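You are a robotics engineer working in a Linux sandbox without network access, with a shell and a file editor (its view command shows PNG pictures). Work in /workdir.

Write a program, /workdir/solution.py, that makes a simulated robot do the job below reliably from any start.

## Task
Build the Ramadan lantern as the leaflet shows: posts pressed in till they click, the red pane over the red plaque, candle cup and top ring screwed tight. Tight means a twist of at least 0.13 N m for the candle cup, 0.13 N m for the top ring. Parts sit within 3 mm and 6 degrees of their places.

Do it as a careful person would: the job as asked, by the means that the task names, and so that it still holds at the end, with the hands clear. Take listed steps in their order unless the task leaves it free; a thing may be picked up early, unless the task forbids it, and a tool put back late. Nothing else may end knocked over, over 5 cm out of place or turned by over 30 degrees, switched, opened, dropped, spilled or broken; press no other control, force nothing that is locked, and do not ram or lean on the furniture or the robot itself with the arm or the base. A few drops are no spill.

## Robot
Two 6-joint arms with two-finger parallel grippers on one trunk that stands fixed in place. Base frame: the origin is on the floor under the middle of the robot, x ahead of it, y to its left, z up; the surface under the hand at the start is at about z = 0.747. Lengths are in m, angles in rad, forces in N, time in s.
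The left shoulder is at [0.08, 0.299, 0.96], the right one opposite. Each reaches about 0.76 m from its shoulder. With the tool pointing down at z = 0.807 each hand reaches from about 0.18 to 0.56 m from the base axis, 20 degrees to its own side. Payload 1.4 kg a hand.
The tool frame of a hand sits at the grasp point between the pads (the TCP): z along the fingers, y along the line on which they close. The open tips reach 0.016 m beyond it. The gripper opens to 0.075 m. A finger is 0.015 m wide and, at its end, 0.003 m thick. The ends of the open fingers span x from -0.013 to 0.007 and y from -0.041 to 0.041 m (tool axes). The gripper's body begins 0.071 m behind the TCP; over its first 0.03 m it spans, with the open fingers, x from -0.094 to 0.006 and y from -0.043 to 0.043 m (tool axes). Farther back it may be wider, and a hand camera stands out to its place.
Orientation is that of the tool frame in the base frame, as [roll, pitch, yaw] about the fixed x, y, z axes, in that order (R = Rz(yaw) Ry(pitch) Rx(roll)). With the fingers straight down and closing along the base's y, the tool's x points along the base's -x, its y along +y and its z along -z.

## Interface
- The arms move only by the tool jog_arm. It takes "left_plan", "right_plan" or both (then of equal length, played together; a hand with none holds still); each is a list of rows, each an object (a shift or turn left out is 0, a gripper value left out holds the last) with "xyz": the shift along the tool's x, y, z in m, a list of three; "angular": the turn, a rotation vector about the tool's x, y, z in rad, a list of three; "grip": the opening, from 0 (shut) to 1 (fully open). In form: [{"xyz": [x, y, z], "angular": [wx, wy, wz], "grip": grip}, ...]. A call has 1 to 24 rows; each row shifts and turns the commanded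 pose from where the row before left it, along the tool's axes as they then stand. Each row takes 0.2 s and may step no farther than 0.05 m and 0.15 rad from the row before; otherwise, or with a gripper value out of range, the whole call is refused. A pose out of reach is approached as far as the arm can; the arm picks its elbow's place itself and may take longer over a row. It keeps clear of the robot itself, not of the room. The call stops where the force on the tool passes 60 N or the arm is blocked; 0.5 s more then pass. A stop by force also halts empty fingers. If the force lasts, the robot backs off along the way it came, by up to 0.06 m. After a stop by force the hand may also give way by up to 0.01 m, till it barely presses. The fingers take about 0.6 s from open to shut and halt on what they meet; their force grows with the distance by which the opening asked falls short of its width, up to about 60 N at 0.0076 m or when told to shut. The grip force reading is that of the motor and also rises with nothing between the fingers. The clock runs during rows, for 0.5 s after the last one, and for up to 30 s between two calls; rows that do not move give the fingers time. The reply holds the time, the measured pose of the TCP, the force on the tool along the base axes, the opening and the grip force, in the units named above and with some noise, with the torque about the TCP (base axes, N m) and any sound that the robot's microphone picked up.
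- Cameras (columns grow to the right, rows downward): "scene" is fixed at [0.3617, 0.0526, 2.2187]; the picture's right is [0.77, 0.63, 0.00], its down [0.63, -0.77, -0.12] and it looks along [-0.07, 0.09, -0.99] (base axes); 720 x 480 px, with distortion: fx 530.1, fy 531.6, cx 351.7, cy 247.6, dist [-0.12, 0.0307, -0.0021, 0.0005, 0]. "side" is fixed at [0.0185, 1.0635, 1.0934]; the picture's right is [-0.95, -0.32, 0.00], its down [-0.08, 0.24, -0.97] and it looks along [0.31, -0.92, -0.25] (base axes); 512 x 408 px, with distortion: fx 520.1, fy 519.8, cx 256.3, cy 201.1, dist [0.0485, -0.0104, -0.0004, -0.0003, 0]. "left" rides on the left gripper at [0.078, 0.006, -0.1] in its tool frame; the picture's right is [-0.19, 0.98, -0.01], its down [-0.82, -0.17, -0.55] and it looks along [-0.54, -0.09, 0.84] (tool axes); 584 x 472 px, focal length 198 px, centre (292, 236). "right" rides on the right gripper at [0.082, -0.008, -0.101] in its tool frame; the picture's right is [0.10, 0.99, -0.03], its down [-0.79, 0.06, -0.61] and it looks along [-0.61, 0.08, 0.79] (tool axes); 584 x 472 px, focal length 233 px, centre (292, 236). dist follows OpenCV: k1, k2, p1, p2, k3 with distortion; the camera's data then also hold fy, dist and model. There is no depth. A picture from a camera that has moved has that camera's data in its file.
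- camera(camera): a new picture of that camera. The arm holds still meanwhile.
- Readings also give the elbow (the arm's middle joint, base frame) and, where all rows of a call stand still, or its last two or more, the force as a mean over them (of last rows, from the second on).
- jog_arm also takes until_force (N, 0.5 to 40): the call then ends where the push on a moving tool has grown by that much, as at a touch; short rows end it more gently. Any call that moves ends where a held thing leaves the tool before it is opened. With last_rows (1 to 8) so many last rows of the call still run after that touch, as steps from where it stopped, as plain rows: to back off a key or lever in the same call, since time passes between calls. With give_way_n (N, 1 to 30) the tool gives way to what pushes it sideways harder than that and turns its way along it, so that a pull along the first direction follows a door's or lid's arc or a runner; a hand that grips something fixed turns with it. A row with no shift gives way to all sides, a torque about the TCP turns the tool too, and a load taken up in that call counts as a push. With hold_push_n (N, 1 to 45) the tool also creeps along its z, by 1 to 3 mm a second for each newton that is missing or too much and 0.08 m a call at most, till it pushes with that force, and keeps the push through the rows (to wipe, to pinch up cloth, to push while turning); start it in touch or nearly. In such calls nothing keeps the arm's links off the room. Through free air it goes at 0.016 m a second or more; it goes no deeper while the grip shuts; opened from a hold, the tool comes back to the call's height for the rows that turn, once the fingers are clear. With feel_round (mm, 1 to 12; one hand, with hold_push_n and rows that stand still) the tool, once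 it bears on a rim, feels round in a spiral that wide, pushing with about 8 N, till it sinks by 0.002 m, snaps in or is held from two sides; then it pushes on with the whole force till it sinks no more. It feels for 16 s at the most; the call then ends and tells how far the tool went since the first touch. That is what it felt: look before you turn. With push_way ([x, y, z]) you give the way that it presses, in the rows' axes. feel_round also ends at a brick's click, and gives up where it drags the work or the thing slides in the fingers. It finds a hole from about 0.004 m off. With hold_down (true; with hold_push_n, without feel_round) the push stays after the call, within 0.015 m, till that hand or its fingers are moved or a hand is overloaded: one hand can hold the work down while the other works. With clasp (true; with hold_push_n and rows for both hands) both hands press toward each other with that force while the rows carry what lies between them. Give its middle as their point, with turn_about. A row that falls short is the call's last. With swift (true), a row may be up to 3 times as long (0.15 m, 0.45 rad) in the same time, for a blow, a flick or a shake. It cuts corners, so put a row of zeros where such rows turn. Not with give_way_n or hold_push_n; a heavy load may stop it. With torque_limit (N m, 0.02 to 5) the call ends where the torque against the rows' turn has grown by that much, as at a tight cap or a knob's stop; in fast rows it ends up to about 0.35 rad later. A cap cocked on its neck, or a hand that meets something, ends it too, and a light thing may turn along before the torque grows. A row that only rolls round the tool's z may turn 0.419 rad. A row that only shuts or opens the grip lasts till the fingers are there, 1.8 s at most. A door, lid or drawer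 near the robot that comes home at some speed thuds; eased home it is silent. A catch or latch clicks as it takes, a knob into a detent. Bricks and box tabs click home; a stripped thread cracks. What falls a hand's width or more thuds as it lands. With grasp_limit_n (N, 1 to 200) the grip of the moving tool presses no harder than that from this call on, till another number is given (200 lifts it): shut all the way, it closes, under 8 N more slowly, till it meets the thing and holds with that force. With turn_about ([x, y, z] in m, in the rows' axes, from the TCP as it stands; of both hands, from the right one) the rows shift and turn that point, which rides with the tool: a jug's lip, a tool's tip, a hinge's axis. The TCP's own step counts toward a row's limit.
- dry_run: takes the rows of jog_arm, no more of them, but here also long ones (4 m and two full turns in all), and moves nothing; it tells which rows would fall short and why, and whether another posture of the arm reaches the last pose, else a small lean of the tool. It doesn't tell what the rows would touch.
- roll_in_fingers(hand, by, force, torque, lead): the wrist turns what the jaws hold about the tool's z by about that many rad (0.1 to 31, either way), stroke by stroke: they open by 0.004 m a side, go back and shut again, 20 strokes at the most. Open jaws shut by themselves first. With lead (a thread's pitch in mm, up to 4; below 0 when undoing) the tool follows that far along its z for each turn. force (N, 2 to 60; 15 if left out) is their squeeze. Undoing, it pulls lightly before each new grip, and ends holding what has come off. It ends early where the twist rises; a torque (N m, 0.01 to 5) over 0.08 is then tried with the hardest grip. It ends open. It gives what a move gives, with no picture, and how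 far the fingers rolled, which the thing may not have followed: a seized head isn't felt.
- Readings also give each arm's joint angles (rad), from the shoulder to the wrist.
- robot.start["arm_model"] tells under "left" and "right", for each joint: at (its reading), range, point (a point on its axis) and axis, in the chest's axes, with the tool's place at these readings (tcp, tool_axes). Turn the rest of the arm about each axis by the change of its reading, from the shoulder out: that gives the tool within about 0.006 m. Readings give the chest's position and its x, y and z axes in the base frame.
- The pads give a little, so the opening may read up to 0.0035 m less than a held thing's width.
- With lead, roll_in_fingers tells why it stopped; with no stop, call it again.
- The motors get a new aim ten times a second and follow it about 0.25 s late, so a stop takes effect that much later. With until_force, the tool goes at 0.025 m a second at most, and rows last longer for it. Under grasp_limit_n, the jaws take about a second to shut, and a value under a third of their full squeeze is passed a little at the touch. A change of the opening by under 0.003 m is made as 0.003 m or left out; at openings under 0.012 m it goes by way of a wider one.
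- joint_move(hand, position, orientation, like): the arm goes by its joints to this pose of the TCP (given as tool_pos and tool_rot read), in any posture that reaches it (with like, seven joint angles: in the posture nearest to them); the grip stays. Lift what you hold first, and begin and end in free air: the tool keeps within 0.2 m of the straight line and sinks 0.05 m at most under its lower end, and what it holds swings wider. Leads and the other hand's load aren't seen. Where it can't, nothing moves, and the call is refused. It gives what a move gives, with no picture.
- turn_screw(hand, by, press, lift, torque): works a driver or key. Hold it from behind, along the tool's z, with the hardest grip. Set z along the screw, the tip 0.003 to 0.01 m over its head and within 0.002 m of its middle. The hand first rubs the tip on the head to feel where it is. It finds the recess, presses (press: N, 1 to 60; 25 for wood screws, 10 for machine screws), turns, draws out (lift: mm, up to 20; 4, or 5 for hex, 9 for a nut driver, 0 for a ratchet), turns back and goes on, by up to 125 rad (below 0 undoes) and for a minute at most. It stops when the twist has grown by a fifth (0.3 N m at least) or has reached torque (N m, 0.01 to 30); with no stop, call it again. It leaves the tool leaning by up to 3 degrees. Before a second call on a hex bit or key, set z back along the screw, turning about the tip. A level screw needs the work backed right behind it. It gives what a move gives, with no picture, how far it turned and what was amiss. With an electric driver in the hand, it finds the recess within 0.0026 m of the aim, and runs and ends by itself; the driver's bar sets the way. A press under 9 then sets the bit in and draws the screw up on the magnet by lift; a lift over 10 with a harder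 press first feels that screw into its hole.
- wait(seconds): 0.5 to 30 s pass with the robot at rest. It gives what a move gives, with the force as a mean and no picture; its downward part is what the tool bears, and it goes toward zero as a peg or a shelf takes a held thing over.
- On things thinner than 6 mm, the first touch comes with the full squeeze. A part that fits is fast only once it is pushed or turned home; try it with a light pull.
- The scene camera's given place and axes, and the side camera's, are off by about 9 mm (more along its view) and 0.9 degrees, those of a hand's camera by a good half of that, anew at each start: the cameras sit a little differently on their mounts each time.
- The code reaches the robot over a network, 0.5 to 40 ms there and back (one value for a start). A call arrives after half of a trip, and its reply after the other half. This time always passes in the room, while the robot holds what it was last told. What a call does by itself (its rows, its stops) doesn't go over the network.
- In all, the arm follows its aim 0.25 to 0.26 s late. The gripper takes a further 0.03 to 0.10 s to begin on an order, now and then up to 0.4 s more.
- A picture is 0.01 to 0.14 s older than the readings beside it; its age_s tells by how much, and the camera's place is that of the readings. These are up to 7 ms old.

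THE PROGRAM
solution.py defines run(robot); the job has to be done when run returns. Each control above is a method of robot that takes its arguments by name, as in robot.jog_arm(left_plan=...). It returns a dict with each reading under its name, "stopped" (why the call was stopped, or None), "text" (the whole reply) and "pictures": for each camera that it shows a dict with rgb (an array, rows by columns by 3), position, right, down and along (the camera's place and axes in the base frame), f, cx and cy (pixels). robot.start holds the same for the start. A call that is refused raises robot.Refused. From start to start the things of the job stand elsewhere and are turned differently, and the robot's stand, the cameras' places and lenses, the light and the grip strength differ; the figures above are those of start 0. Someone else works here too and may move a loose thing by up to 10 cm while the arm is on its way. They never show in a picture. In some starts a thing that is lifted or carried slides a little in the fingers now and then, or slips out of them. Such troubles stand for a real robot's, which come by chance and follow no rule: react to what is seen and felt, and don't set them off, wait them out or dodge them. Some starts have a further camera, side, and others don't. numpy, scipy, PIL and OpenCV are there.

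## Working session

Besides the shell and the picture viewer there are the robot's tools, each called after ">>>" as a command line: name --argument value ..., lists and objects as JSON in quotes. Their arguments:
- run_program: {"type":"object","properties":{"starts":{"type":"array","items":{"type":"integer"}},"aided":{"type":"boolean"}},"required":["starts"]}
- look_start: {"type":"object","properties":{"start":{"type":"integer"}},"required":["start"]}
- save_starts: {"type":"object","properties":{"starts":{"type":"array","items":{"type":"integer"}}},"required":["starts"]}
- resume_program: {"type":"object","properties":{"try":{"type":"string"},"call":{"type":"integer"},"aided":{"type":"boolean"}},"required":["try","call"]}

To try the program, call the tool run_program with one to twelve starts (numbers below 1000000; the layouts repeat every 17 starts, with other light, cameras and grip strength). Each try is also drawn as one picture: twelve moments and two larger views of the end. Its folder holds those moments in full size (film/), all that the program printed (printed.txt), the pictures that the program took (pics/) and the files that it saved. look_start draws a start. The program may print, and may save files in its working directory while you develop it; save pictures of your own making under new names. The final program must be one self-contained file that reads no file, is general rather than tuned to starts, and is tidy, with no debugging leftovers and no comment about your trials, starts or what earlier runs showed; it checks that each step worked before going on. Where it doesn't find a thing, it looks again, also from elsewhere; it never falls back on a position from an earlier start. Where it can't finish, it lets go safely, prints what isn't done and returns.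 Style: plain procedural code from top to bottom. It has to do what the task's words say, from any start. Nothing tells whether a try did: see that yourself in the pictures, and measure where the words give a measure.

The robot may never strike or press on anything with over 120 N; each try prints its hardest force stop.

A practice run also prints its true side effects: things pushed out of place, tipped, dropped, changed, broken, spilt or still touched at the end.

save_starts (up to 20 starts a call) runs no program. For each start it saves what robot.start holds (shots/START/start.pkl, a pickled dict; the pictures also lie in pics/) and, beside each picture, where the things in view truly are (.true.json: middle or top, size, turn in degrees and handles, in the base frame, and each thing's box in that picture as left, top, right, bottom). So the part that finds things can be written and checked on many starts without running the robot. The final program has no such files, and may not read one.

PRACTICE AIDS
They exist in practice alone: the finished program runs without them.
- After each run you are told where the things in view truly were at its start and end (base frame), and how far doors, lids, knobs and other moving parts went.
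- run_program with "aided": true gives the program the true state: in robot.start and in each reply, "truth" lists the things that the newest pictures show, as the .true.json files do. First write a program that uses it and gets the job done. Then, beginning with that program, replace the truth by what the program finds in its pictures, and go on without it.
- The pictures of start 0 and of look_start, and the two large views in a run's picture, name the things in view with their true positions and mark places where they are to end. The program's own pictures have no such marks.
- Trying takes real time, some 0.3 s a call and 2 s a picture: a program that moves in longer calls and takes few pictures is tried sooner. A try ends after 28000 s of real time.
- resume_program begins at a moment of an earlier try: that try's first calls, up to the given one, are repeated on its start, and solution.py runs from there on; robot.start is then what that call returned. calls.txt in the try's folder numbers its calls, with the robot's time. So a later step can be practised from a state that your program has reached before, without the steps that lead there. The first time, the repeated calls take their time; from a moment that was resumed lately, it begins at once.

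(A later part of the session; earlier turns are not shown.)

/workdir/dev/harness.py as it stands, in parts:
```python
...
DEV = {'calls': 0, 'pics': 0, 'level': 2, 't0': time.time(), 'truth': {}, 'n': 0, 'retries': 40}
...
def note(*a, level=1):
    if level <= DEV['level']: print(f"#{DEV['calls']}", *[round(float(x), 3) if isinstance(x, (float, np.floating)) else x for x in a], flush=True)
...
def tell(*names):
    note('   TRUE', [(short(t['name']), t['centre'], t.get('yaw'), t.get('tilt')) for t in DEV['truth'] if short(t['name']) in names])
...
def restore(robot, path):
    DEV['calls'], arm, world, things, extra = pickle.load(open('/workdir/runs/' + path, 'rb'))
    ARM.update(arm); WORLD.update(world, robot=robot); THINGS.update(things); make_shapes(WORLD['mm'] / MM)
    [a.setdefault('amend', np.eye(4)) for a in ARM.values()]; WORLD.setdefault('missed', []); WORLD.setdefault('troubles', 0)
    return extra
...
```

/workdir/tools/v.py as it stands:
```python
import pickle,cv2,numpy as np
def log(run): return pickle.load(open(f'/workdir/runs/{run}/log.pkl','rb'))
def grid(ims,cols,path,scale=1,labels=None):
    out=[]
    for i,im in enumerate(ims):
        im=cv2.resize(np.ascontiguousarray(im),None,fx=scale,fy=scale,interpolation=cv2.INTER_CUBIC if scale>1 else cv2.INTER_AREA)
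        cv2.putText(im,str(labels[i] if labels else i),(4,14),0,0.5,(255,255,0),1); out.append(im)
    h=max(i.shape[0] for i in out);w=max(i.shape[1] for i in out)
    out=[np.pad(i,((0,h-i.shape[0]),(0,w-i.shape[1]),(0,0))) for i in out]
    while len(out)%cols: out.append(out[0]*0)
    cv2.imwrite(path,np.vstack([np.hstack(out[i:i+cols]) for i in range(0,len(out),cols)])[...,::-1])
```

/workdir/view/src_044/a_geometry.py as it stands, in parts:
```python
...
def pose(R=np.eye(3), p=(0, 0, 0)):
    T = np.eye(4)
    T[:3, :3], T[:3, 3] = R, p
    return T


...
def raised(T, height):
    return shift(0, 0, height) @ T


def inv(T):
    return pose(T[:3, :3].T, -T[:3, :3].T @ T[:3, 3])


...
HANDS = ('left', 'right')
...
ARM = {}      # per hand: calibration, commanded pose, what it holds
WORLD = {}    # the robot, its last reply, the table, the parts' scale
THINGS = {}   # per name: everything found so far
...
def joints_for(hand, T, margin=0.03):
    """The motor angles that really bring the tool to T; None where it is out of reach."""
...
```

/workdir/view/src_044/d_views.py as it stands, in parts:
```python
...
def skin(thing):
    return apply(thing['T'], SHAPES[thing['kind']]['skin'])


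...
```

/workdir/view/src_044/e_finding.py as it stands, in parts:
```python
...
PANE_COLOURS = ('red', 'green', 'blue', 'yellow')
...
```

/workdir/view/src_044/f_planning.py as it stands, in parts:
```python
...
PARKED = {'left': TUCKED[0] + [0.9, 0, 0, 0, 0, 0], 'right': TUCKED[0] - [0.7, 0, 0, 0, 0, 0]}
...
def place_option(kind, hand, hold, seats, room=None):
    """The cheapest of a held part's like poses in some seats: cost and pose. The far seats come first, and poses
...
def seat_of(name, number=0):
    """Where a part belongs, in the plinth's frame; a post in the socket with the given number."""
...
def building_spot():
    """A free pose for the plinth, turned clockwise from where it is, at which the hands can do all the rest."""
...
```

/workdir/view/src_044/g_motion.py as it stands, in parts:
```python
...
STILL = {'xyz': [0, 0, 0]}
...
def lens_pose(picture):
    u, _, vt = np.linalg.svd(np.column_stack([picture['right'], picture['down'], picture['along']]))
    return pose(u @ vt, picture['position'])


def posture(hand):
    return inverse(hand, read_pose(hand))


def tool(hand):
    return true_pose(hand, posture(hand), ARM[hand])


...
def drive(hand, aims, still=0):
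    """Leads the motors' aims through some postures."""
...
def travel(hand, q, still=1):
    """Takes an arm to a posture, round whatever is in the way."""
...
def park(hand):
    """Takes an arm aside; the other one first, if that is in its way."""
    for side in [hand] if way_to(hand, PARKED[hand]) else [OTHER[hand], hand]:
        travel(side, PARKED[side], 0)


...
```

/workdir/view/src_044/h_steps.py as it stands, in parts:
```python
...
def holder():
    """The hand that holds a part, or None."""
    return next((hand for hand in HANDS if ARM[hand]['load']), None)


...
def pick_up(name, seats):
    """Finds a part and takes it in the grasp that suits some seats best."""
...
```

>>> resume_program --try "044_start203" --call 750 --aided true

```text
start 203: the program ran to its end; ended at 1356 s after 53 calls; force stops 0; side effects: none; picture: runs/046_start203/film.png
truly, at the start (base frame, m): lantern plinth middle [0.489, 0.125, 0.76], turned 99.0 degrees; lantern candle middle [0.516, -0.243, 0.789], turned -150.0 degrees; red glass pane middle [0.382, -0.31, 0.813], turned -97.0 degrees; yellow glass pane middle [0.419, -0.324, 0.813], turned 80.0 degrees; green glass pane middle [0.302, -0.298, 0.813], turned -83.0 degrees; blue glass pane middle [0.264, -0.294, 0.813], turned 83.0 degrees; lantern roof middle [0.353, -0.134, 0.802], turned 51.0 degrees; candle cup middle [0.382, 0.298, 0.774], turned 151.0 degrees; corner post middle [0.35, 0.49, 0.821], turned -96.0 degrees; corner post middle [0.343, 0.418, 0.821], turned -96.0 degrees; corner post middle [0.422, 0.483, 0.821], turned -96.0 degrees; corner post middle [0.415, 0.411, 0.821], turned 84.0 degrees; top ring middle [0.517, 0.38, 0.765], turned 23.0 degrees; pane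 board middle [0.388, -0.249, 0.761], turned -97.0 degrees; post board middle [0.453, 0.376, 0.757], turned -96.0 degrees; lantern leaflet middle [0.69, 0.066, 0.877], turned -94.0 degrees
truly, at the end (base frame, m): lantern plinth middle [0.305, 0.064, 0.76], turned 8.0 degrees; lantern candle middle [0.304, 0.065, 0.814], turned -135.0 degrees; red glass pane middle [0.291, -0.255, 0.779], turned -93.0 degrees; yellow glass pane middle [0.347, 0.072, 0.822], turned -82.0 degrees; green glass pane middle [0.299, 0.108, 0.822], turned -172.0 degrees; blue glass pane middle [0.262, 0.058, 0.822], turned 98.0 degrees; lantern roof middle [0.369, -0.115, 0.802], turned 50.0 degrees; candle cup middle [0.305, 0.065, 0.783], turned -128.0 degrees; corner post middle [0.354, 0.028, 0.818], turned 99.0 degrees; corner post middle [0.268, 0.015, 0.818], turned 99.0 degrees; corner post middle [0.256, 0.101, 0.818], turned 99.0 degrees; corner post middle [0.341, 0.114, 0.818], turned 9.0 degrees; top ring middle [0.517, 0.38, 0.765], turned 23.0 degrees; pane board middle [0.405, -0.23, 0.761], turned -100.0 degrees; small yellow t-shirt middle [0.476, 0.653, 0.781], its own corners (two of the hem, then the upper outer ends) [[0.552, 0.595, 0.75], [0.375, 0.587, 0.754], [0.409, 0.653, 0.749], [0.498, 0.655, 0.749]], the middle of its top edge [0.413, 0.675, 0.75], 18% lying open; washing tub middle [0.483, 0.643, 0.784], turned -4.0 degrees
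built ['plinth', 'cup', 'candle', 'post 3', 'post 4', 'post 1', 'post 2', 'green', 'blue', 'yellow']
```

```bash
cd /workdir && cut -c1-200 runs/046_start203/log.txt | head -60
```

```text
#750 15 (np.float64(0.0), 'right', array([[-0.65,  0.76,  0.  ,  0.38],
       [ 0.76,  0.65, -0.  , -0.32],
       [-0.  ,  0.  , -1.  ,  0.78],
       [ 0.  ,  0.  ,  0.  ,  1.  ]]))
#753 1.125
#753    TRUE [('red', [0.316, -0.302, 0.779], -96.0, 90)]
#755 [-0.21  0.21  1.97] F [-1.3 -0.2  7.5] M [0.09, -0.22, -0.05] w 0.07
#757 shut F [1.27 0.14 4.72] M [0.0, -0.12, -0.03] w 0.0
#758    TRUE [('red', [0.297, -0.281, 0.779], -86.0, 90)]
#759 up 0.005 F [ 2.2 -0.6 -1. ] M [0.04, 0.0, -0.04] w 0.0
#760    TRUE [('red', [0.297, -0.281, 0.779], -86.0, 90)]
#761 up 0.015 F [-1.5  1.3 -1.1] M [0.03, -0.07, -0.02] w 0.0
#762    TRUE [('red', [0.297, -0.281, 0.779], -86.0, 90)]
#763 up 0.03 F [ 0.4  0.2 -1.3] M [0.04, -0.02, -0.01] w 0.0
#764    TRUE [('red', [0.297, -0.281, 0.779], -86.0, 90)]
#765 later F [ 0.28  0.29 -1.26] M [0.01, -0.04, -0.03] w 0.0
#766    TRUE [('red', [0.297, -0.281, 0.779], -86.0, 90)]
#777 closer red 1.124 [-115.86   19.55    0.38] [  -0.24   -0.2  -165.46]
#777 13 (np.float64(0.0), 'right', array([[-0.82,  0.57,  0.  ,  0.38],
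       [ 0.57,  0.82, -0.  , -0.28],
       [-0.  ,  0.  , -1.  ,  0.78],
       [ 0.  ,  0.  ,  0.  ,  1.  ]]))
#780 1.126
#780    TRUE [('red', [0.311, -0.277, 0.779], -82.0, 90)]
#782 [ 0.03 -0.32  2.21] F [ 0.9 -0.5 11.3] M [-0.31, 0.14, 0.02] w 0.07
#784 shut F [ 0.11 -1.39 10.39] M [-0.07, 0.07, -0.01] w 0.0
#785    TRUE [('red', [0.292, -0.265, 0.779], -87.0, 90)]
#786 up 0.005 F [ 0.6  0.1 -0.9] M [-0.06, 0.06, 0.03] w 0.0
#787    TRUE [('red', [0.292, -0.265, 0.779], -87.0, 90)]
#788 up 0.015 F [ 0.   0.1 -0.5] M [-0.03, -0.01, 0.02] w 0.0
#789    TRUE [('red', [0.292, -0.265, 0.779], -87.0, 90)]
#790 up 0.03 F [ 2.4  0.  -2.5] M [-0.04, -0.02, 0.03] w 0.0
#791    TRUE [('red', [0.292, -0.265, 0.779], -87.0, 90)]
#792 later F [ 0.53 -0.2  -1.45] M [-0.01, -0.01, 0.02] w 0.0
#793    TRUE [('red', [0.292, -0.265, 0.779], -87.0, 90)]
#803 closer red 1.109 [-22.82  30.76   0.65] [ -0.56   0.43 -10.77]
#803 block 1 0.372 [ 8.6  -0.37 -1.42]
#803 == end: sim 1356s real 95s cpu 28s pics 20
```

```bash
cd /workdir && grep -B7 -A1 "^Trouble" runs/044_start199/log.txt | cut -c1-170 | grep -v "^--" | head -70; echo ======; grep -B5 "^Trouble" runs/044_start200/log.txt | cut -c1-170 | sed -n 7,60p
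```

```text
#151    TRUE []
#152      home [ 0.73 -1.07 -0.22] [-7.2, 6.9, 0.2]
#156      home [-0.14  0.32  0.62] [7.3, -6.8, -0.4]
#164 stroke left 2.4 [0.09, 0.07, 0.05, 0.05, 0.1, 0.07, 0.01] 0.029 [-1.9, 0.2, 9.7]
#168    lantern left 2 0.721 [ 1.56 -1.37  1.51] [-0.02 -0.12  0.06]
#168    on stud 0.637 [0.   0.   3.43] [ 0.  0. -0.]
#168    TRUE []
Trouble: the left hand can't reach that far.
#168 == trouble168: sim 273s real 814s cpu 115s pics 59
#179    lantern right 7 0.666 [-3.99  8.08 -5.51] [0.6  0.47 0.12]
#179    lantern right 0 0.823 [ 1.09 -1.28  0.29] [-0.13 -0.   -0.01]
#179    lantern right 5 0.69 [ 0.48 -0.81  0.08] [0.03 0.19 0.3 ]
#179 seated cup 0.979 [0.19 0.16 3.06] [-0.04 -0.1  -0.  ]
#179 strokes left 2.0 0.65
#183    lantern left 3 0.724 [-2.55  1.68 -0.53] [-0.05  0.08 -0.14]
#187    lantern left 63 0.391 [ 0.29 -3.72  4.87] [-0.43 -0.28  0.07]
Trouble: the lantern is not where it was.
#187 == trouble187: sim 316s real 857s cpu 121s pics 64
#254    lantern left 6 0.68 [-0.99  0.58 -4.11] [ 0.83  0.58 -0.4 ]
#254    on stud 0.631 [ 0.   -0.    2.61] [0. 0. 0.]
#254    TRUE []
#264 stroke left 2.4 [0.05, 0.08, 0.13, 0.06, 0.07, 0.09, 0.06, 0.06] 0.03 [-4.9, 2.1, 12.7]
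#268    lantern left 2 0.749 [ 1.79 -0.61  3.04] [-0.6  -0.53 -0.87]
#268    on stud 0.663 [ 0.   -0.    2.34] [ 0.  0. -0.]
#268    TRUE []
Trouble: the left hand can't reach that far.
#268 == trouble268: sim 435s real 989s cpu 126s pics 78
#330    lantern left 3 0.705 [ 1.32 -0.72 -1.42] [ 0.28 -0.   -0.54]
#330    on stud 0.622 [ 0.   -0.    1.22] [ 0.  0. -0.]
#330    TRUE []
#340 stroke left 2.4 [0.1, 0.12, 0.14, 0.05, 0.06, 0.09, 0.08, 0.05] 0.03 [-5.0, 1.9, 9.3]
#344    lantern left 4 0.698 [ 0.61 -0.89 -0.07] [ 0.04 -0.01 -0.65]
#344    on stud 0.653 [ 0.   -0.    0.81] [ 0.  0. -0.]
#344    TRUE []
Trouble: the left hand can't reach that far.
#344 == trouble344: sim 552s real 1160s cpu 129s pics 87
#901    lantern right 0 0.787 [-0.03  0.95 -0.07] [-0.1  -0.07 -0.01]
#901    held 0 0.792 [-0.31  0.03  0.24] [-0.14 -0.2   0.12]
#901    seen [ 0.55 -0.18 -6.76]
#902    down [-0.22 -0.23  0.54] F [3.7 4.1 4.8] M [-0.2, 0.12, -0.03] w 0.039
#906    lantern left 0 0.751 [-0.01  0.03  0.22] [ 0.03  0.01 -0.07]
#906    lantern right 8 0.665 [1.29 5.46 0.32] [-0.1  -0.11  1.93]
#906 seated roof 0.684 [ 4.84 -0.95 -1.6 ] [ 0.62 -0.37 -2.33]
Trouble: the roof doesn't seem to sit right.
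#906 == trouble906: sim 1498s real 3041s cpu 412s pics 227
======
--
#878    held 1 0.816 [ 1.08 -2.01  4.43] [ 0.51 -7.46  4.17]
#883    lantern right 0 0.747 [ 0.14 -0.17 -0.03] [-0.03 -0.05  0.03]
#883    lantern left 6 0.675 [-0.26 -0.8   0.02] [-0.07  0.08 -0.56]
#883    held 0 0.805 [-0.1   0.43 -0.78] [1.39 2.04 1.69]
#883    at [0.6  1.12 3.86]
Trouble: the left hand can't reach that far.
--
#954 closer ring 1.072 [-0.74  6.86  0.05] [-21.58   2.21  -3.39]
#954 option 4.698 right 104.0 [-0.21  1.98  5.5 ]
#957 pregrasp 1.001 0.3 [ 0.61  0.3  -0.49]
#964 gripped 0.021 F [-1.04 -0.19  0.02] M [-0.03, -0.01, 0.01] w 0.021
#966 putdown [ 0.49 -0.13  0.76] [ 0.03  0.36 -0.93]
Trouble: no good grip on the ring is found.
--
#1014 putdown [ 0.5  -0.07  0.76] [ 0.16  0.04 -0.99]
#1028 closer ring 1.087 [ 4.74 -0.71 -5.3 ] [-1.02  9.32  0.74]
#1028 option 2.075 right 82.0 [0.2  2.02 6.29]
#1031 pregrasp 1.078 0.3 [-1.74 -0.79 -0.64]
#1038 gripped 0.021 F [-1.21 -0.26  2.  ] M [-0.06, -0.01, -0.03] w 0.025
Trouble: the ring isn't in the jaws.
#1038 == trouble1038: sim 1732s real 3288s cpu 440s pics 259
#1048 closer ring 1.112 [ 0.82  0.86 -0.19] [-0.35  0.12 -1.28]
#1048 option 3.751 right 90.0 [0.2  2.04 6.  ]
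#1051 pregrasp 1.051 0.3 [-0.73 -2.11 -0.4 ]
#1057 gripped 0.021 F [-0.43  0.01  0.54] M [0.04, 0.02, 0.01] w 0.025
Trouble: the ring isn't in the jaws.
```

```bash
cd /workdir && grep -n "closer ring" runs/044_start200/log.txt | head -1; awk '/closer ring/{p=1} p' runs/044_start200/log.txt | grep -v "lantern\|home\|TRUE\|==" | cut -c1-130 | head -64; grep "strokes\|spot\|slide" runs/044_start199/log.txt runs/044_start200/log.txt | cut -c1-150
```

```text
409:#858 closer ring 1.078 [ 0.35 -1.54  0.46] [-0.53 -0.4  -0.53]
#858 closer ring 1.078 [ 0.35 -1.54  0.46] [-0.53 -0.4  -0.53]
#858 option 2.688 left 90.646 [0.08 2.07 5.98]
#861 pregrasp 1.065 0.3 [-1.59 -0.12  0.15]
#869 gripped 0.021 F [-1.02  0.17  0.52] M [0.0, 0.0, -0.01] w 0.024
#878    held 1 0.816 [ 1.08 -2.01  4.43] [ 0.51 -7.46  4.17]
#883    held 0 0.805 [-0.1   0.43 -0.78] [1.39 2.04 1.69]
#883    at [0.6  1.12 3.86]
Trouble: the left hand can't reach that far.
#884 putdown [0.51 0.16 0.76] [ 0.07 -0.17 -0.98]
#900 closer ring 1.04 [ 1.01 -2.6  -3.81] [16.3  14.35 -2.16]
#900 option 4.956 left 113.753 [0.13 1.87 5.17]
#903 pregrasp 1.072 0.3 [-0.37  0.59  0.27]
#909 gripped 0.021 F [ 0.39 -0.25  0.56] M [0.03, 0.02, 0.01] w 0.02
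#911 putdown [ 0.45 -0.13  0.76] [ 0.53  0.08 -0.85]
#927 closer ring 1.119 [ 0.51  5.26 -0.6 ] [-8.16 19.68 -4.44]
#927 option 4.685 right 104.0 [-0.17  1.98  5.5 ]
#931 pregrasp 1.059 0.3 [-0.72  0.06 -0.67]
#937 gripped 0.021 F [-3.2  -1.6   0.55] M [-0.03, 0.01, 0.01] w 0.021
#939 putdown [ 0.49 -0.13  0.76] [ 0.05  0.36 -0.93]
#954 closer ring 1.072 [-0.74  6.86  0.05] [-21.58   2.21  -3.39]
#954 option 4.698 right 104.0 [-0.21  1.98  5.5 ]
#957 pregrasp 1.001 0.3 [ 0.61  0.3  -0.49]
#964 gripped 0.021 F [-1.04 -0.19  0.02] M [-0.03, -0.01, 0.01] w 0.021
#966 putdown [ 0.49 -0.13  0.76] [ 0.03  0.36 -0.93]
Trouble: no good grip on the ring is found.
#979 closer ring 1.118 [ 1.47  4.25 -0.93] [-21.13   2.55  -3.21]
#979 option 4.746 right 104.0 [-0.2   1.98  5.5 ]
#982 pregrasp 0.998 0.3 [ 0.19 -1.19  0.01]
#987 gripped 0.021 F [5.18 2.66 0.57] M [0.08, -0.02, 0.05] w 0.02
#989 putdown [ 0.49 -0.13  0.76] [ 0.31 -0.2  -0.93]
#1003 closer ring 1.063 [ 0.27 -0.7  -2.56] [22.22 15.32  4.05]
#1003 block 1 0.896 [ 0.54 -0.32 -0.6 ]
#1003 option 4.575 right 104.0 [0.2  1.98 5.5 ]
#1006 pregrasp 1.07 0.3 [ 0.37 -0.12 -0.72]
#1012 gripped 0.021 F [-2.25 -0.34  0.14] M [0.0, -0.01, 0.01] w 0.021
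#1014 putdown [ 0.5  -0.07  0.76] [ 0.16  0.04 -0.99]
#1028 closer ring 1.087 [ 4.74 -0.71 -5.3 ] [-1.02  9.32  0.74]
#1028 option 2.075 right 82.0 [0.2  2.02 6.29]
#1031 pregrasp 1.078 0.3 [-1.74 -0.79 -0.64]
#1038 gripped 0.021 F [-1.21 -0.26  2.  ] M [-0.06, -0.01, -0.03] w 0.025
Trouble: the ring isn't in the jaws.
#1048 closer ring 1.112 [ 0.82  0.86 -0.19] [-0.35  0.12 -1.28]
#1048 option 3.751 right 90.0 [0.2  2.04 6.  ]
#1051 pregrasp 1.051 0.3 [-0.73 -2.11 -0.4 ]
#1057 gripped 0.021 F [-0.43  0.01  0.54] M [0.04, 0.02, 0.01] w 0.025
Trouble: the ring isn't in the jaws.
#1067 closer ring 1.102 [0.09 2.38 1.02] [0.2  0.57 0.41]
#1067 option 4.443 right 87.816 [-0.87  4.96  6.19]
#1070 pregrasp 1.018 0.3 [-1.01 -0.26 -0.19]
#1077 gripped 0.021 F [-2.92 -0.4   0.73] M [0.05, -0.01, -0.01] w 0.021
#1086    held 1 0.858 [-0.18 -0.79  3.07] [-0.64  1.05  1.14]
#1091    held 0 0.88 [ 0.06  0.09 -0.41] [-0.25  0.15  0.09]
#1091    at [ 1.93 -0.95  3.58]
#1099    tap [ 1.17  0.65 -4.34] F [0.4 0.2 0.4] M [-0.02, 0.04, -0.02] w 0.021
#1101    held 0 0.88 [ 0.24 -1.15  1.35] [-0.21  0.56 -1.01]
#1101    seen [ 0.22 -0.23 -3.95]
#1107 seated ring 1.064 [ 0.2  -0.07  4.07] [ -0.87  -0.68 156.9 ]
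#1107 strokes left 3.2 0.25
#1115    on stud 0.705 [-0.   -0.    3.69] [-0.   -0.    0.64]
#1125 stroke left 1.851 [0.04, 0.06, 0.02, 0.06, 0.02] 0.005 [-1.2, 1.7, 8.9]
#1130    on stud 0.589 [-0.   -0.    3.45] [ 0.  -0.   0.3]
#1142 stroke left 3.142 [0.05, 0.02, 0.12, 0.0, 0.03, 0.06, 0.04, 0.01, 0.01] 0.005 [-3.2, 2.2, 5.9]
#1147    on stud 0.639 [-0.   -0.    2.87] [0.   0.   0.65]
#1158 stroke left 3.142 [0.06, 0.09, 0.09, 0.03, 0.08, 0.06, 0.05, 0.05, 0.1] 0.005 [-4.0, 1.3, 6.6]
runs/044_start199/log.txt:#129 strokes left 2.0 0.65
runs/044_start199/log.txt:#179 strokes left 2.0 0.65
runs/044_start199/log.txt:#208 strokes left 2.0 0.65
runs/044_start199/log.txt:#278 strokes left 2.0 0.65
runs/044_start199/log.txt:#353 strokes left 2.0 0.65
runs/044_start199/log.txt:#393 spot 4.854 [0.2  0.38 0.17 0.33 0.22 0.15 0.12]
runs/044_start199/log.txt:#393 slide 0.062 left [-154.36   71.36    0.  ] [ 0.   -0.   -0.79]
runs/044_start199/log.txt:#978 strokes left 3.2 0.25
runs/044_start200/log.txt:#194 strokes left 3.6 0.25
runs/044_start200/log.txt:#336 spot 3.779 [0.22 0.23 0.27 0.17 0.19 0.14 0.13]
runs/044_start200/log.txt:#336 slide 0.0 left [-142.03  -26.43    0.  ] [0. 0. 0.]
runs/044_start200/log.txt:#1107 strokes left 3.2 0.25
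```

```bash
cd /workdir && cat > dev/quick.py <<'E'


def quick(robot):
    import glob
    lens = inv(pose(Rotation.from_euler('xyz', robot.start['left_tool_rot']).as_matrix(), robot.start['left_tool_pos'])) @ lens_pose(robot.start['pictures']['left'])
    def gap(f):
        arm = pickle.load(open(f, 'rb'))[1]
        return np.abs(arm['left']['bracket'] - lens).max() + abs(arm['left']['f'] - robot.start['pictures']['left']['f']) / 1e4
    path = min(glob.glob('/workdir/runs/04[234]_*/state_survey.pkl'), key=gap)
    restore(robot, path[len('/workdir/runs/'):]); DEV['calls'] = 0; note(path, gap(path))
    WORLD['reply'] = robot.start
    for hand in HANDS: ARM[hand].update(aim=posture(hand), goal=tool(hand))
    for hand in HANDS: drive(hand, [PARKED[hand]])


_jog = jog
def jog(hand, rows, **options):
    if DEV.get('drop') is not None and ARM[hand]['load']:
        if len(rows) > DEV['drop']:
            n, load, DEV['drop'], ARM[hand]['load'] = DEV['drop'], ARM[hand]['load'], None, None
            _jog(hand, rows[:n] + [{**rows[n], 'grip': 0.17}] + rows[n + 1:n + 3])
            load['T'] = tool(hand) @ load['hold']
            load['T'] = raised(load['T'], WORLD['table'] - skin(load)[:, 2].min())
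            q = ARM[hand]['aim']
            _jog(hand, rows[n + 3:] or [STILL])
            raise RuntimeError('dropped on purpose')
        DEV['drop'] -= len(rows)
    _jog(hand, rows, **options)
E
cat dev/quick.py > dev/z14.py; cat >> dev/z14.py <<'E'


def run(robot):
    quick(robot)
    spot, rng = building_spot(), np.random.default_rng(int(ARM['left']['f'] * 100))
    for name in WORLD['panes']:
        seats = [spot @ seat_of(name)]
        DEV['drop'] = n = int(rng.uniform(10, 32))
        try:
            pick_up(name, seats)
            hand = holder(); thing = THINGS[name]
            T = place_option('pane', hand, thing['hold'], seats)[1]
            travel(hand, joints_for(hand, raised(T @ inv(thing['hold']), 0.13)))
            DEV['drop'] = 0; jog(hand, [STILL] * 3)
        except RuntimeError as e: note(name, n, e)
        park('right')
        DEV['truth'] = robot.camera(camera='scene')['truth']; tell(*PANE_COLOURS, 'pane board')
E
python3 tools/mk.py dev dev/z14.py; cat src/e_finding.py | sed -n '/^def resting/,$p' | head -150; grep -n "^RESTS" -A4 src/e_finding.py
```

```text
def resting(kind, R):
    """The pose of a part that is turned by R and rests on a level top, with its middle over the origin."""
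    thing = {'kind': kind, 'T': pose(R)}
    return pose(R, [*-middle(thing)[:2], -skin(thing)[:, 2].min()])


def best_cells(values, count):
    return np.column_stack(np.unravel_index(np.argsort(-values.ravel())[:count], values.shape))


def look_up(grid, cells, offsets):
    strides = np.array(grid.strides) // grid.itemsize
    return grid.ravel().take((cells @ strides[-2:])[:, None] + offsets.round().astype(int) @ strides, mode='clip')


def best_places(kind, patch, cells, poses, scores):
    """The poses that score best, each at a place of its own that no known thing takes up."""
    taken, left, places = solids_of(THINGS.values()), np.max(scores, axis=0), []
    while left.max() > 0 and len(places) < 4:
        i = left.argmax()
        rest = poses[np.argmax([row[i] for row in scores])]
        thing = {'kind': kind, 'T': patch[0] @ shift(*cells[i] * CELL, 0) @ rest}
        left[norm(cells - cells[i]) * CELL < 0.018] = 0
        if (distance([middle(thing) + 0.01 * UP], taken)[0] > 0.008
                and (distance(skin(thing), taken) < -0.002).mean() < 0.04
                and distance([middle(thing)], WORLD['furniture'])[0] > -0.004):
            places.append(thing['T'])
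    return places


def places_by_body(kind, rests, patch, volume):
    """Where a part would be full of its colour and the space round it not."""
    poses, scores, cells, root = [], [], None, np.sqrt(volume)
    for R in rests:
        rest = {'kind': kind, 'T': resting(kind, R)}
        cloud = np.random.default_rng(0).uniform(skin(rest).min(0) - 0.02, skin(rest).max(0) + 0.02, (30000, 3))
        cloud = cloud[cloud[:, 2] > 0.12 * skin(rest)[:, 2].max()]
        gap = distance(cloud, solids_of([rest]))
        inside, around = cloud[(gap < 0) & (gap > -0.008)][:90], cloud[(gap > 0.006) & (gap < 0.016)][:130]
        if cells is None:
            layer = volume[int((inside[:, 2].mean() + 0.009) / (2 * CELL))]
            width = 2 * int(np.ptp(inside[:, :2], axis=0).min() / CELL / 2) + 1
            cells = best_cells(cv2.blur(layer, (width, width)) - cv2.blur(layer, (2 * width + 5, 2 * width + 5)), 4000)
        turns = np.arange(24) * np.pi / 12 if R[2, 2] < 0.9 else np.arange(9 if SYMMETRY[kind] else 1) * np.pi / 18
        for T in [pose(rz(turn), height * UP) for turn in turns for height in (0, BOARD * WORLD['mm'])]:
            fill, halo = (look_up(root, cells, apply(T, p)[:, [2, 0, 1]] / CELL / [2, 1, 1]) for p in (inside, around))
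            scores.append(fill.mean(1) - np.square(np.square(halo)).mean(1) ** 0.25)
            poses.append(T @ rest['T'])
    return best_places(kind, patch, cells, poses, scores)


def places_by_rim(name, views, patch, edges_at):
    """Where level edges and the colour at them look like a standing pane's or candle's top, or the ring's loop."""
    kind, mm = kind_of(name), WORLD['mm']
    if kind == 'ring':
        marks, heights = np.vstack([hoop(LOOP + k * WIRE, 0) for k in (-1, 0, 1)]), np.array([7, 13, 19]) * mm
        hanging = pose(rx(QUARTER)) @ shift(0, 0, -LOOP_MIDDLE * mm)
    else:
        marks = edge([-PANE_HALF, 0, 0], [PANE_HALF, 0, 0], 3) if kind == 'pane' else hoop(11, 0)
        heights = np.add([0, BOARD], PANE_TOP if kind == 'pane' else CANDLE_TOP) * mm
        hanging = shift(0, 0, -heights[0])
    width, inward, power = {'pane': (3, 0.7, 1), 'candle': (9, 0.7, 2), 'ring': (13, 1, 1)}[kind]
    tints = colour_volume(views, colour_of(name), patch, heights - 3 * mm)
    layers, poses, scores = list(zip(heights, map(edges_at, heights), tints)), [], []
    cells = best_cells(sum(cv2.blur(np.abs(edges) * tint ** 2, (width, width)) for _, edges, tint in layers),
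                       5000 if kind == 'pane' else 30000)
    for height, edges, tint in layers:
        for turn in np.arange(48 if kind == 'pane' else 1) * np.pi / 48:
            offsets, along = (marks[:, :3] @ rz(turn).T)[:, :2] * mm / CELL, marks[:, 3:] @ rz(turn).T
            met = (-look_up(edges, cells, offsets) * (along[:, 0] - 1j * along[:, 1]) ** 2).real.mean(1)
            scores.append(met * look_up(tint, cells, inward * offsets).mean(1) ** power)
            poses.append(pose(rz(turn), height * UP) @ hanging)
    return best_places(kind, patch, cells, poses, scores)


def colour_of(name):
    return {'candle': 'white'}.get(name, name if name in PANE_COLOURS else 'brass')


def kind_of(name):
    return 'pane' if name in PANE_COLOURS else name.split()[0]


def contrast(thing, views, most=0.3):
    """How much more of its colour a thing shows than what is seen just beside it."""
    own, sums = solids_of([thing]), np.zeros((2, 2))
    for view in views:
        eye, pixels = view['T'][:3, 3], project(view, skin(thing))
        low, high = np.clip([pixels.min(0) - 6, pixels.max(0) + 6], 0, SIZE - 1)
        pixels = np.random.default_rng(0).uniform(low, high, (400, 2))
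        near, far = (eye + rays(view, pixels) * (norm(middle(thing) - eye) + more) for more in (0, 0.15))
        free = ~hidden(near, eye, in_the_way(view, all_but(thing)))
        looks = likeness(view, colour_of(thing['name']), sample(view['rgb'], pixels[None], cv2.INTER_LINEAR))[0]
        beside = hidden(far, eye, own, -6 * MM) & ~hidden(far, eye, own, -1.5 * MM)
        sums += [(looks[free & part].sum(), (free & part).sum()) for part in (hidden(far, eye, own), beside)]
    return min(np.subtract(*sums[:, 0] / (sums[:, 1] + 5)), most)


def gleam(view):
    """How much brassier or brighter each pixel is than its surroundings."""
    looks = np.dstack([255 * likeness(view, 'brass', view['rgb']), view['rgb']]).astype(np.uint8)
    more = looks.astype(np.float32) - cv2.medianBlur(looks, 61)
    shine = cv2.morphologyEx(np.maximum(more[..., 1], 0), cv2.MORPH_TOPHAT, np.ones((7, 7), np.uint8))
    return cv2.GaussianBlur(np.clip(np.maximum(more[..., 0] / 255, shine / 80), 0, 0.6), (0, 0), 1.0)


def likeliest_rings(thing, views):
    """By random trial, the poses near a rough one in which the ring covers the most brass and the least else.
    It can't lie with its loop on edge."""
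    rng, mm, T = np.random.default_rng(0), WORLD['mm'], thing['T']
    balls = np.vstack([circle(LOOP, 0, 20) @ rx(QUARTER) + LOOP_MIDDLE * UP, *(circle(8, z, 8) for z in (2.8, 9))]) * mm
    maps = [gleam(view) - 0.15 for view in views]
    pivots = apply(T, LOOP_MIDDLE * mm * UP), middle(thing)
    poses = np.array([about(pivot, rz(k * np.pi / 10)) @ T for pivot in pivots for k in range(20)])
    for spread in 0.82 ** np.arange(12):
        moves = np.tile(np.eye(4), (800, 1, 1))
        moves[:, :3, :3] = Rotation.from_rotvec(rng.normal(0, spread, (800, 3)) * [0.15, 0.15, 0.4]).as_matrix()
        moves[:, :3, 3] = rng.normal(0, 0.003 * spread, (800, 3)) + 0.02 * (UP - moves[:, :3, 2])
        poses = poses[np.arange(800) % 40] @ moves
        worth = -99.0 * (np.abs(poses[:, 2, 0]) > 0.72)
        cloud = balls @ poses[:, :3, :3].transpose(0, 2, 1) + poses[:, None, :3, 3]
        for view, looks in zip(views, maps):
            pixels = project(view, cloud)
            flat = (pixels @ [1, 1j] * norm(view['T'][:3, 3] - T[:3, 3]) / view['f']).astype(np.complex64)
            crowding = np.maximum(1 - np.abs(flat[:, None] - flat[:, :, None]) / 0.007, 0).sum(1)
            worth += (sample(looks, pixels, cv2.INTER_LINEAR) / crowding).sum(1)
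        poses = poses[np.argsort(-worth)[:40]]
    return poses[::6]


def likely_poses(thing):
    """A rough pose and those that it is easily mistaken for."""
    T, kind = thing['T'], thing['kind']
    if T[2, 2] < 0.9:
        return [raised(about(middle(thing), rotmat(turn * T[:3, 1])) @ T @ shift(0, 0, along * MM), height * MM)
                for turn, along, height in product((0, np.pi), (0, -6, 6), (0, 8))]
    levels = [T] + [raised(T, WORLD['table'] + height - T[2, 3]) for height in (0, BOARD * MM)]
    moves = [shift(x * MM, 0, 0) for x in (0, -7, 7)] if kind == 'pane' else [pose(rz(k * np.pi / 8)) for k in range(4)]
    return [level @ move for level in levels for move in moves] if kind in ('post', 'pane') else [T]


def find_peg(post, views):
    """Turns a lying post's pose end for end if it is beyond the other end of its shaft that the views show brass."""
    peg = np.vstack([square(2, 3), square(2, 6)]) * WORLD['mm']
    ends = [post['T'] @ about((PEG + POST_TOP) / 2 * WORLD['mm'] * UP, rx(turn)) for turn in (0, np.pi)]
    post['T'] = max(ends, key=lambda T: sum(np.sqrt(tint_at(view, 'brass', apply(T, peg))) for view in views))


def share_sunk(thing):
    """How much of a thing would be within the furniture or the leaflet, whose white is the candle's."""
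11:RESTS = {kind: [np.eye(3), rx(QUARTER)] for kind in ('post', 'pane', 'candle')}
12:RESTS.update(plinth=[np.eye(3)], roof=[np.eye(3), rx(2.18)], cup=[np.eye(3), rx(1.1), rx(QUARTER), rx(np.pi)],
13-             ring=[rx(1.81), rx(1.45) @ rz(0.6), rx(1.45) @ rz(-0.6), np.eye(3)])
14-
15-
16-def learn_greys(views):
```

>>> run_program --starts '[197,200,202,205]' --aided true

```text
start 197: the program ran to its end; ended at 464 s after 189 calls; force stops 0; side effects: fn yellow was dropped, not set down; picture: runs/047_start197/film.png
truly, at the start (base frame, m): lantern plinth middle [0.406, 0.001, 0.772], turned -164.0 degrees; lantern candle middle [0.414, -0.228, 0.801], turned -62.0 degrees; red glass pane middle [0.468, -0.346, 0.824], turned 95.0 degrees; blue glass pane middle [0.385, -0.338, 0.824], turned 89.0 degrees; yellow glass pane middle [0.329, -0.364, 0.824], turned -75.0 degrees; green glass pane middle [0.302, -0.354, 0.824], turned -87.0 degrees; lantern roof middle [0.303, -0.195, 0.814], turned 20.0 degrees; candle cup middle [0.494, 0.236, 0.785], turned 14.0 degrees; corner post middle [0.28, 0.468, 0.832], turned -90.0 degrees; corner post middle [0.26, 0.411, 0.831], turned 163.0 degrees; corner post middle [0.352, 0.468, 0.832], turned -90.0 degrees; corner post middle [0.376, 0.395, 0.831], turned 100.0 degrees; top ring middle [0.482, 0.369, 0.777], turned -158.0 degrees; pane board middle [0.401, -0.289, 0.773], turned -85.0 degrees; post board middle [0.393, 0.365, 0.769], turned -90.0 degrees; lantern leaflet middle [0.665, -0.01, 0.889], turned -90.0 degrees
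truly, at the end (base frame, m): lantern plinth middle [0.406, 0.001, 0.772], turned -164.0 degrees; lantern candle middle [0.414, -0.228, 0.801], turned -62.0 degrees; red glass pane middle [0.469, -0.346, 0.824], turned 95.0 degrees; blue glass pane middle [0.411, -0.335, 0.794], turned 95.0 degrees; yellow glass pane middle [0.34, -0.113, 0.777], turned 72.0 degrees; green glass pane middle [0.354, -0.35, 0.792], turned -85.0 degrees; lantern roof middle [0.299, -0.193, 0.815], turned 22.0 degrees; candle cup middle [0.494, 0.236, 0.785], turned 14.0 degrees; corner post middle [0.28, 0.468, 0.832], turned -90.0 degrees; corner post middle [0.26, 0.411, 0.831], turned 163.0 degrees; corner post middle [0.352, 0.468, 0.832], turned -90.0 degrees; corner post middle [0.376, 0.395, 0.831], turned 100.0 degrees; top ring middle [0.482, 0.369, 0.777], turned -158.0 degrees; post board middle [0.393, 0.365, 0.769], turned -90.0 degrees; small yellow t-shirt middle [0.391, 0.643, 0.793], its own corners (two of the hem, then the upper outer ends) [[0.472, 0.593, 0.762], [0.297, 0.567, 0.765], [0.324, 0.637, 0.761], [0.413, 0.647, 0.761]], the middle of its top edge [0.326, 0.658, 0.762], 18% lying open; washing tub middle [0.399, 0.633, 0.798], turned 2.0 degrees
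built ['plinth']

start 200: the program ran to its end; ended at 401 s after 182 calls; force stops 0; side effects: fn red on the floor; fn red was dropped, not set down; fn blue was dropped, not set down; fn green was dropped, not set down; picture: runs/047_start200/film.png
truly, at the start (base frame, m): lantern plinth middle [0.474, 0.08, 0.757], turned -75.0 degrees; lantern candle middle [0.555, -0.25, 0.784], turned 11.0 degrees; red glass pane middle [0.331, -0.392, 0.807], turned -76.0 degrees; yellow glass pane middle [0.473, -0.339, 0.807], turned 104.0 degrees; blue glass pane middle [0.535, -0.337, 0.807], turned 112.0 degrees; green glass pane middle [0.386, -0.38, 0.807], turned -78.0 degrees; lantern roof middle [0.385, -0.17, 0.795], turned 38.0 degrees; candle cup middle [0.532, 0.45, 0.77], turned -177.0 degrees; corner post middle [0.317, 0.446, 0.814], turned -89.0 degrees; corner post middle [0.344, 0.375, 0.813], turned 105.0 degrees; corner post middle [0.385, 0.447, 0.814], turned -89.0 degrees; corner post middle [0.406, 0.366, 0.813], turned 79.0 degrees; top ring middle [0.452, 0.34, 0.762], turned 104.0 degrees; pane board middle [0.451, -0.303, 0.758], turned -82.0 degrees; post board middle [0.425, 0.35, 0.754], turned -89.0 degrees
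truly, at the end (base frame, m): lantern plinth middle [0.474, 0.08, 0.757], turned -75.0 degrees; lantern candle middle [0.924, -0.274, 0.753], turned 171.0 degrees; red glass pane middle [0.176, -0.291, -0.006], turned -27.0 degrees; yellow glass pane middle [0.473, -0.339, 0.807], turned 104.0 degrees; blue glass pane middle [0.57, -0.234, 0.756], turned 152.0 degrees; green glass pane middle [0.51, -0.044, 0.744], turned -127.0 degrees; lantern roof middle [0.387, -0.168, 0.795], turned 38.0 degrees; candle cup middle [0.532, 0.45, 0.77], turned -177.0 degrees; corner post middle [0.317, 0.446, 0.814], turned -89.0 degrees; corner post middle [0.344, 0.375, 0.813], turned 105.0 degrees; corner post middle [0.385, 0.447, 0.814], turned -89.0 degrees; corner post middle [0.406, 0.366, 0.813], turned 79.0 degrees; top ring middle [0.452, 0.34, 0.762], turned 104.0 degrees; small yellow t-shirt middle [0.42, 0.633, 0.779], its own corners (two of the hem, then the upper outer ends) [[0.502, 0.586, 0.748], [0.329, 0.553, 0.752], [0.353, 0.623, 0.747], [0.441, 0.637, 0.747]], the middle of its top edge [0.354, 0.645, 0.748], 18% lying open; washing tub middle [0.428, 0.623, 0.785], turned 4.0 degrees; pane board middle [0.451, -0.303, 0.758], turned -82.0 degrees
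built ['plinth']

start 202: the program ran to its end; ended at 239 s after 106 calls; force stops 0; side effects: none; picture: runs/047_start202/film.png
truly, at the start (base frame, m): lantern plinth middle [0.426, 0.122, 0.76], turned -88.0 degrees; lantern candle middle [0.499, -0.416, 0.788], turned -29.0 degrees; red glass pane middle [0.273, -0.348, 0.811], turned -94.0 degrees; green glass pane middle [0.466, -0.349, 0.811], turned 76.0 degrees; blue glass pane middle [0.311, -0.35, 0.811], turned -102.0 degrees; yellow glass pane middle [0.37, -0.35, 0.811], turned 78.0 degrees; lantern roof middle [0.344, -0.22, 0.801], turned 131.0 degrees; candle cup middle [0.415, 0.283, 0.773], turned -146.0 degrees; corner post middle [0.336, 0.428, 0.818], turned 92.0 degrees; corner post middle [0.32, 0.379, 0.819], turned -94.0 degrees; corner post middle [0.388, 0.422, 0.818], turned 81.0 degrees; corner post middle [0.39, 0.374, 0.819], turned -94.0 degrees; top ring middle [0.309, 0.32, 0.764], turned -124.0 degrees; post board middle [0.429, 0.342, 0.757], turned -94.0 degrees; pane board middle [0.392, -0.296, 0.761], turned -94.0 degrees; lantern leaflet middle [0.675, 0.051, 0.877], turned -94.0 degrees
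truly, at the end (base frame, m): lantern plinth middle [0.426, 0.122, 0.76], turned -88.0 degrees; lantern candle middle [0.5, -0.416, 0.788], turned -30.0 degrees; red glass pane middle [0.329, -0.342, 0.78], turned -94.0 degrees; green glass pane middle [0.537, -0.357, 0.756], turned 84.0 degrees; blue glass pane middle [0.462, -0.362, 0.777], turned 168.0 degrees; yellow glass pane middle [0.322, -0.428, 0.763], turned 168.0 degrees; lantern roof middle [0.344, -0.22, 0.801], turned 131.0 degrees; candle cup middle [0.415, 0.283, 0.773], turned -146.0 degrees; corner post middle [0.336, 0.428, 0.818], turned 92.0 degrees; corner post middle [0.32, 0.379, 0.819], turned -94.0 degrees; corner post middle [0.388, 0.422, 0.818], turned 81.0 degrees; corner post middle [0.39, 0.374, 0.819], turned -94.0 degrees; top ring middle [0.309, 0.32, 0.764], turned -124.0 degrees; small yellow t-shirt middle [0.446, 0.615, 0.781], its own corners (two of the hem, then the upper outer ends) [[0.522, 0.559, 0.75], [0.345, 0.547, 0.753], [0.378, 0.614, 0.749], [0.467, 0.617, 0.749]], the middle of its top edge [0.381, 0.636, 0.75], 18% lying open; washing tub middle [0.453, 0.605, 0.784], turned -3.0 degrees; pane board middle [0.392, -0.296, 0.761], turned -94.0 degrees
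built ['plinth']

start 205: the program ran to its end; ended at 189 s after 94 calls; force stops 0; side effects: fn green was dropped, not set down; picture: runs/047_start205/film.png
truly, at the start (base frame, m): lantern plinth middle [0.449, 0.159, 0.767], turned 58.0 degrees; lantern candle middle [0.562, -0.276, 0.796], turned -27.0 degrees; red glass pane middle [0.439, -0.235, 0.82], turned -90.0 degrees; blue glass pane middle [0.475, -0.229, 0.82], turned 101.0 degrees; green glass pane middle [0.379, -0.235, 0.82], turned 90.0 degrees; yellow glass pane middle [0.319, -0.234, 0.82], turned -90.0 degrees; lantern roof middle [0.405, -0.094, 0.81], turned 7.0 degrees; candle cup middle [0.543, 0.33, 0.781], turned -4.0 degrees; corner post middle [0.321, 0.537, 0.827], turned 175.0 degrees; corner post middle [0.322, 0.486, 0.828], turned -92.0 degrees; corner post middle [0.394, 0.529, 0.827], turned 99.0 degrees; corner post middle [0.372, 0.476, 0.827], turned 76.0 degrees; top ring middle [0.467, 0.442, 0.772], turned 129.0 degrees; post board middle [0.435, 0.451, 0.764], turned -92.0 degrees; pane board middle [0.437, -0.173, 0.769], turned -90.0 degrees; lantern leaflet middle [0.694, 0.135, 0.885], turned -90.0 degrees
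truly, at the end (base frame, m): lantern plinth middle [0.449, 0.159, 0.767], turned 58.0 degrees; lantern candle middle [0.562, -0.276, 0.796], turned -27.0 degrees; red glass pane middle [0.454, 0.021, 0.757], turned 58.0 degrees; blue glass pane middle [0.436, 0.03, 0.754], turned 61.0 degrees; green glass pane middle [0.223, 0.071, 0.754], turned 144.0 degrees; yellow glass pane middle [0.262, 0.014, 0.756], turned -79.0 degrees; lantern roof middle [0.405, -0.094, 0.81], turned 7.0 degrees; candle cup middle [0.543, 0.33, 0.781], turned -4.0 degrees; corner post middle [0.321, 0.537, 0.827], turned 175.0 degrees; corner post middle [0.322, 0.486, 0.828], turned -92.0 degrees; corner post middle [0.394, 0.529, 0.827], turned 99.0 degrees; corner post middle [0.372, 0.476, 0.827], turned 76.0 degrees; top ring middle [0.467, 0.442, 0.772], turned 129.0 degrees; post board middle [0.435, 0.451, 0.764], turned -92.0 degrees; small yellow t-shirt middle [0.451, 0.727, 0.789], its own corners (two of the hem, then the upper outer ends) [[0.53, 0.673, 0.758], [0.354, 0.654, 0.761], [0.384, 0.723, 0.757], [0.472, 0.729, 0.757]], the middle of its top edge [0.386, 0.744, 0.758], 18% lying open; washing tub middle [0.459, 0.717, 0.796], turned 0.0 degrees
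built ['plinth']
```

```bash
cd /workdir && for s in 197 200 202 205; do grep -v "closer\|home\|pregrasp\|option\|try\|gripped\|>>" runs/047_start$s/log.txt | grep -v TRUE | cut -c1-80 | tr '\n' ';'; echo; grep TRUE runs/047_start$s/log.txt | tail -1 | cut -c1-330; done; python3 - <<'E'
import sys,glob,cv2
sys.path.insert(0,'tools')
from v import grid
ims=[]
for s in (197,200,202,205):
    im=cv2.imread(f'runs/047_start{s}/film.png')[600:,0:640,::-1]
    ims.append(im)
grid(ims,2,'view/a.png')
E
```

```text
#0 /workdir/runs/044_start197/state_survey.pkl 0.0;#2 spot 5.241 [0.42 1.7  0.2  0.59 0.15 0.15 0.14];#20 yellow 26 dropped on purpose;#40 green 12 dropped on purpose;#50    gone green;#112 blue 19 the blue is not to be seen;#188 red 30 the green is not to be seen;#189 == end: sim 458s real 566s cpu 149s pics 81;
#189    TRUE [('red', [0.469, -0.346, 0.824], 95.0, 0), ('blue', [0.411, -0.335, 0.794], 95.0, 78), ('yellow', [0.34, -0.113, 0.777], 72.0, 90), ('green', [0.354, -0.35, 0.792], -85.0, 86)]
#0 /workdir/runs/044_start200/state_survey.pkl 0.0;#2 spot 3.726 [0.22 0.22 0.28 0.16 0.18 0.14 0.13];#24 blue 18 dropped on purpose;#45 green 25 dropped on purpose;#54    gone blue;#54    gone candle;#81    gone candle;#81 block 1 0.824 [ 1.99 -2.62 -0.78];#159 yellow 18 the candle is not to be seen;#180 red 28 dropped on purpose;#182 == end: sim 401s real 476s cpu 93s pics 67;
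#182    TRUE [('red', [0.176, -0.291, -0.006], -27.0, 90), ('yellow', [0.473, -0.339, 0.807], 104.0, 0), ('blue', [0.57, -0.234, 0.756], 152.0, 90), ('green', [0.51, -0.044, 0.744], -127.0, 90), ('pane board', [0.451, -0.303, 0.758], -82.0, 0)]
#0 /workdir/runs/044_start202/state_survey.pkl 0.0;#2 spot 3.039 [0.16 0.22 0.4  0.36 0.21 0.14 0.13];#21 blue 23 dropped on purpose;#30    gone green;#56    gone candle;#56 block 1 0.681 [5.44 3.72 1.3 ];#75 yellow 23 dropped on purpose;#84 block 1 0.566 [ 6.52 -3.31 -2.63];#84 green 21 no hand can take the green;#104 red 14 dropped on purpose;#106 == end: sim 239s real 321s cpu 74s pics 34;
#106    TRUE [('red', [0.329, -0.342, 0.78], -94.0, 90), ('green', [0.537, -0.357, 0.756], 84.0, 101), ('blue', [0.462, -0.362, 0.777], 168.0, 88), ('yellow', [0.322, -0.428, 0.763], 168.0, 109), ('pane board', [0.392, -0.296, 0.761], -94.0, 0)]
#0 /workdir/runs/044_start205/state_survey.pkl 0.0;#2 spot 4.27 [0.2  0.3  0.57 0.21 0.17 0.26 0.12];#21 green 28 dropped on purpose;#43 yellow 23 dropped on purpose;#68 blue 26 dropped on purpose;#92 red 27 dropped on purpose;#94 == end: sim 189s real 260s cpu 43s pics 20;
#94    TRUE [('red', [0.454, 0.021, 0.757], 58.0, 90), ('blue', [0.436, 0.03, 0.754], 61.0, 90), ('green', [0.223, 0.071, 0.754], 144.0, 90), ('yellow', [0.262, 0.014, 0.756], -79.0, 89)]
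```

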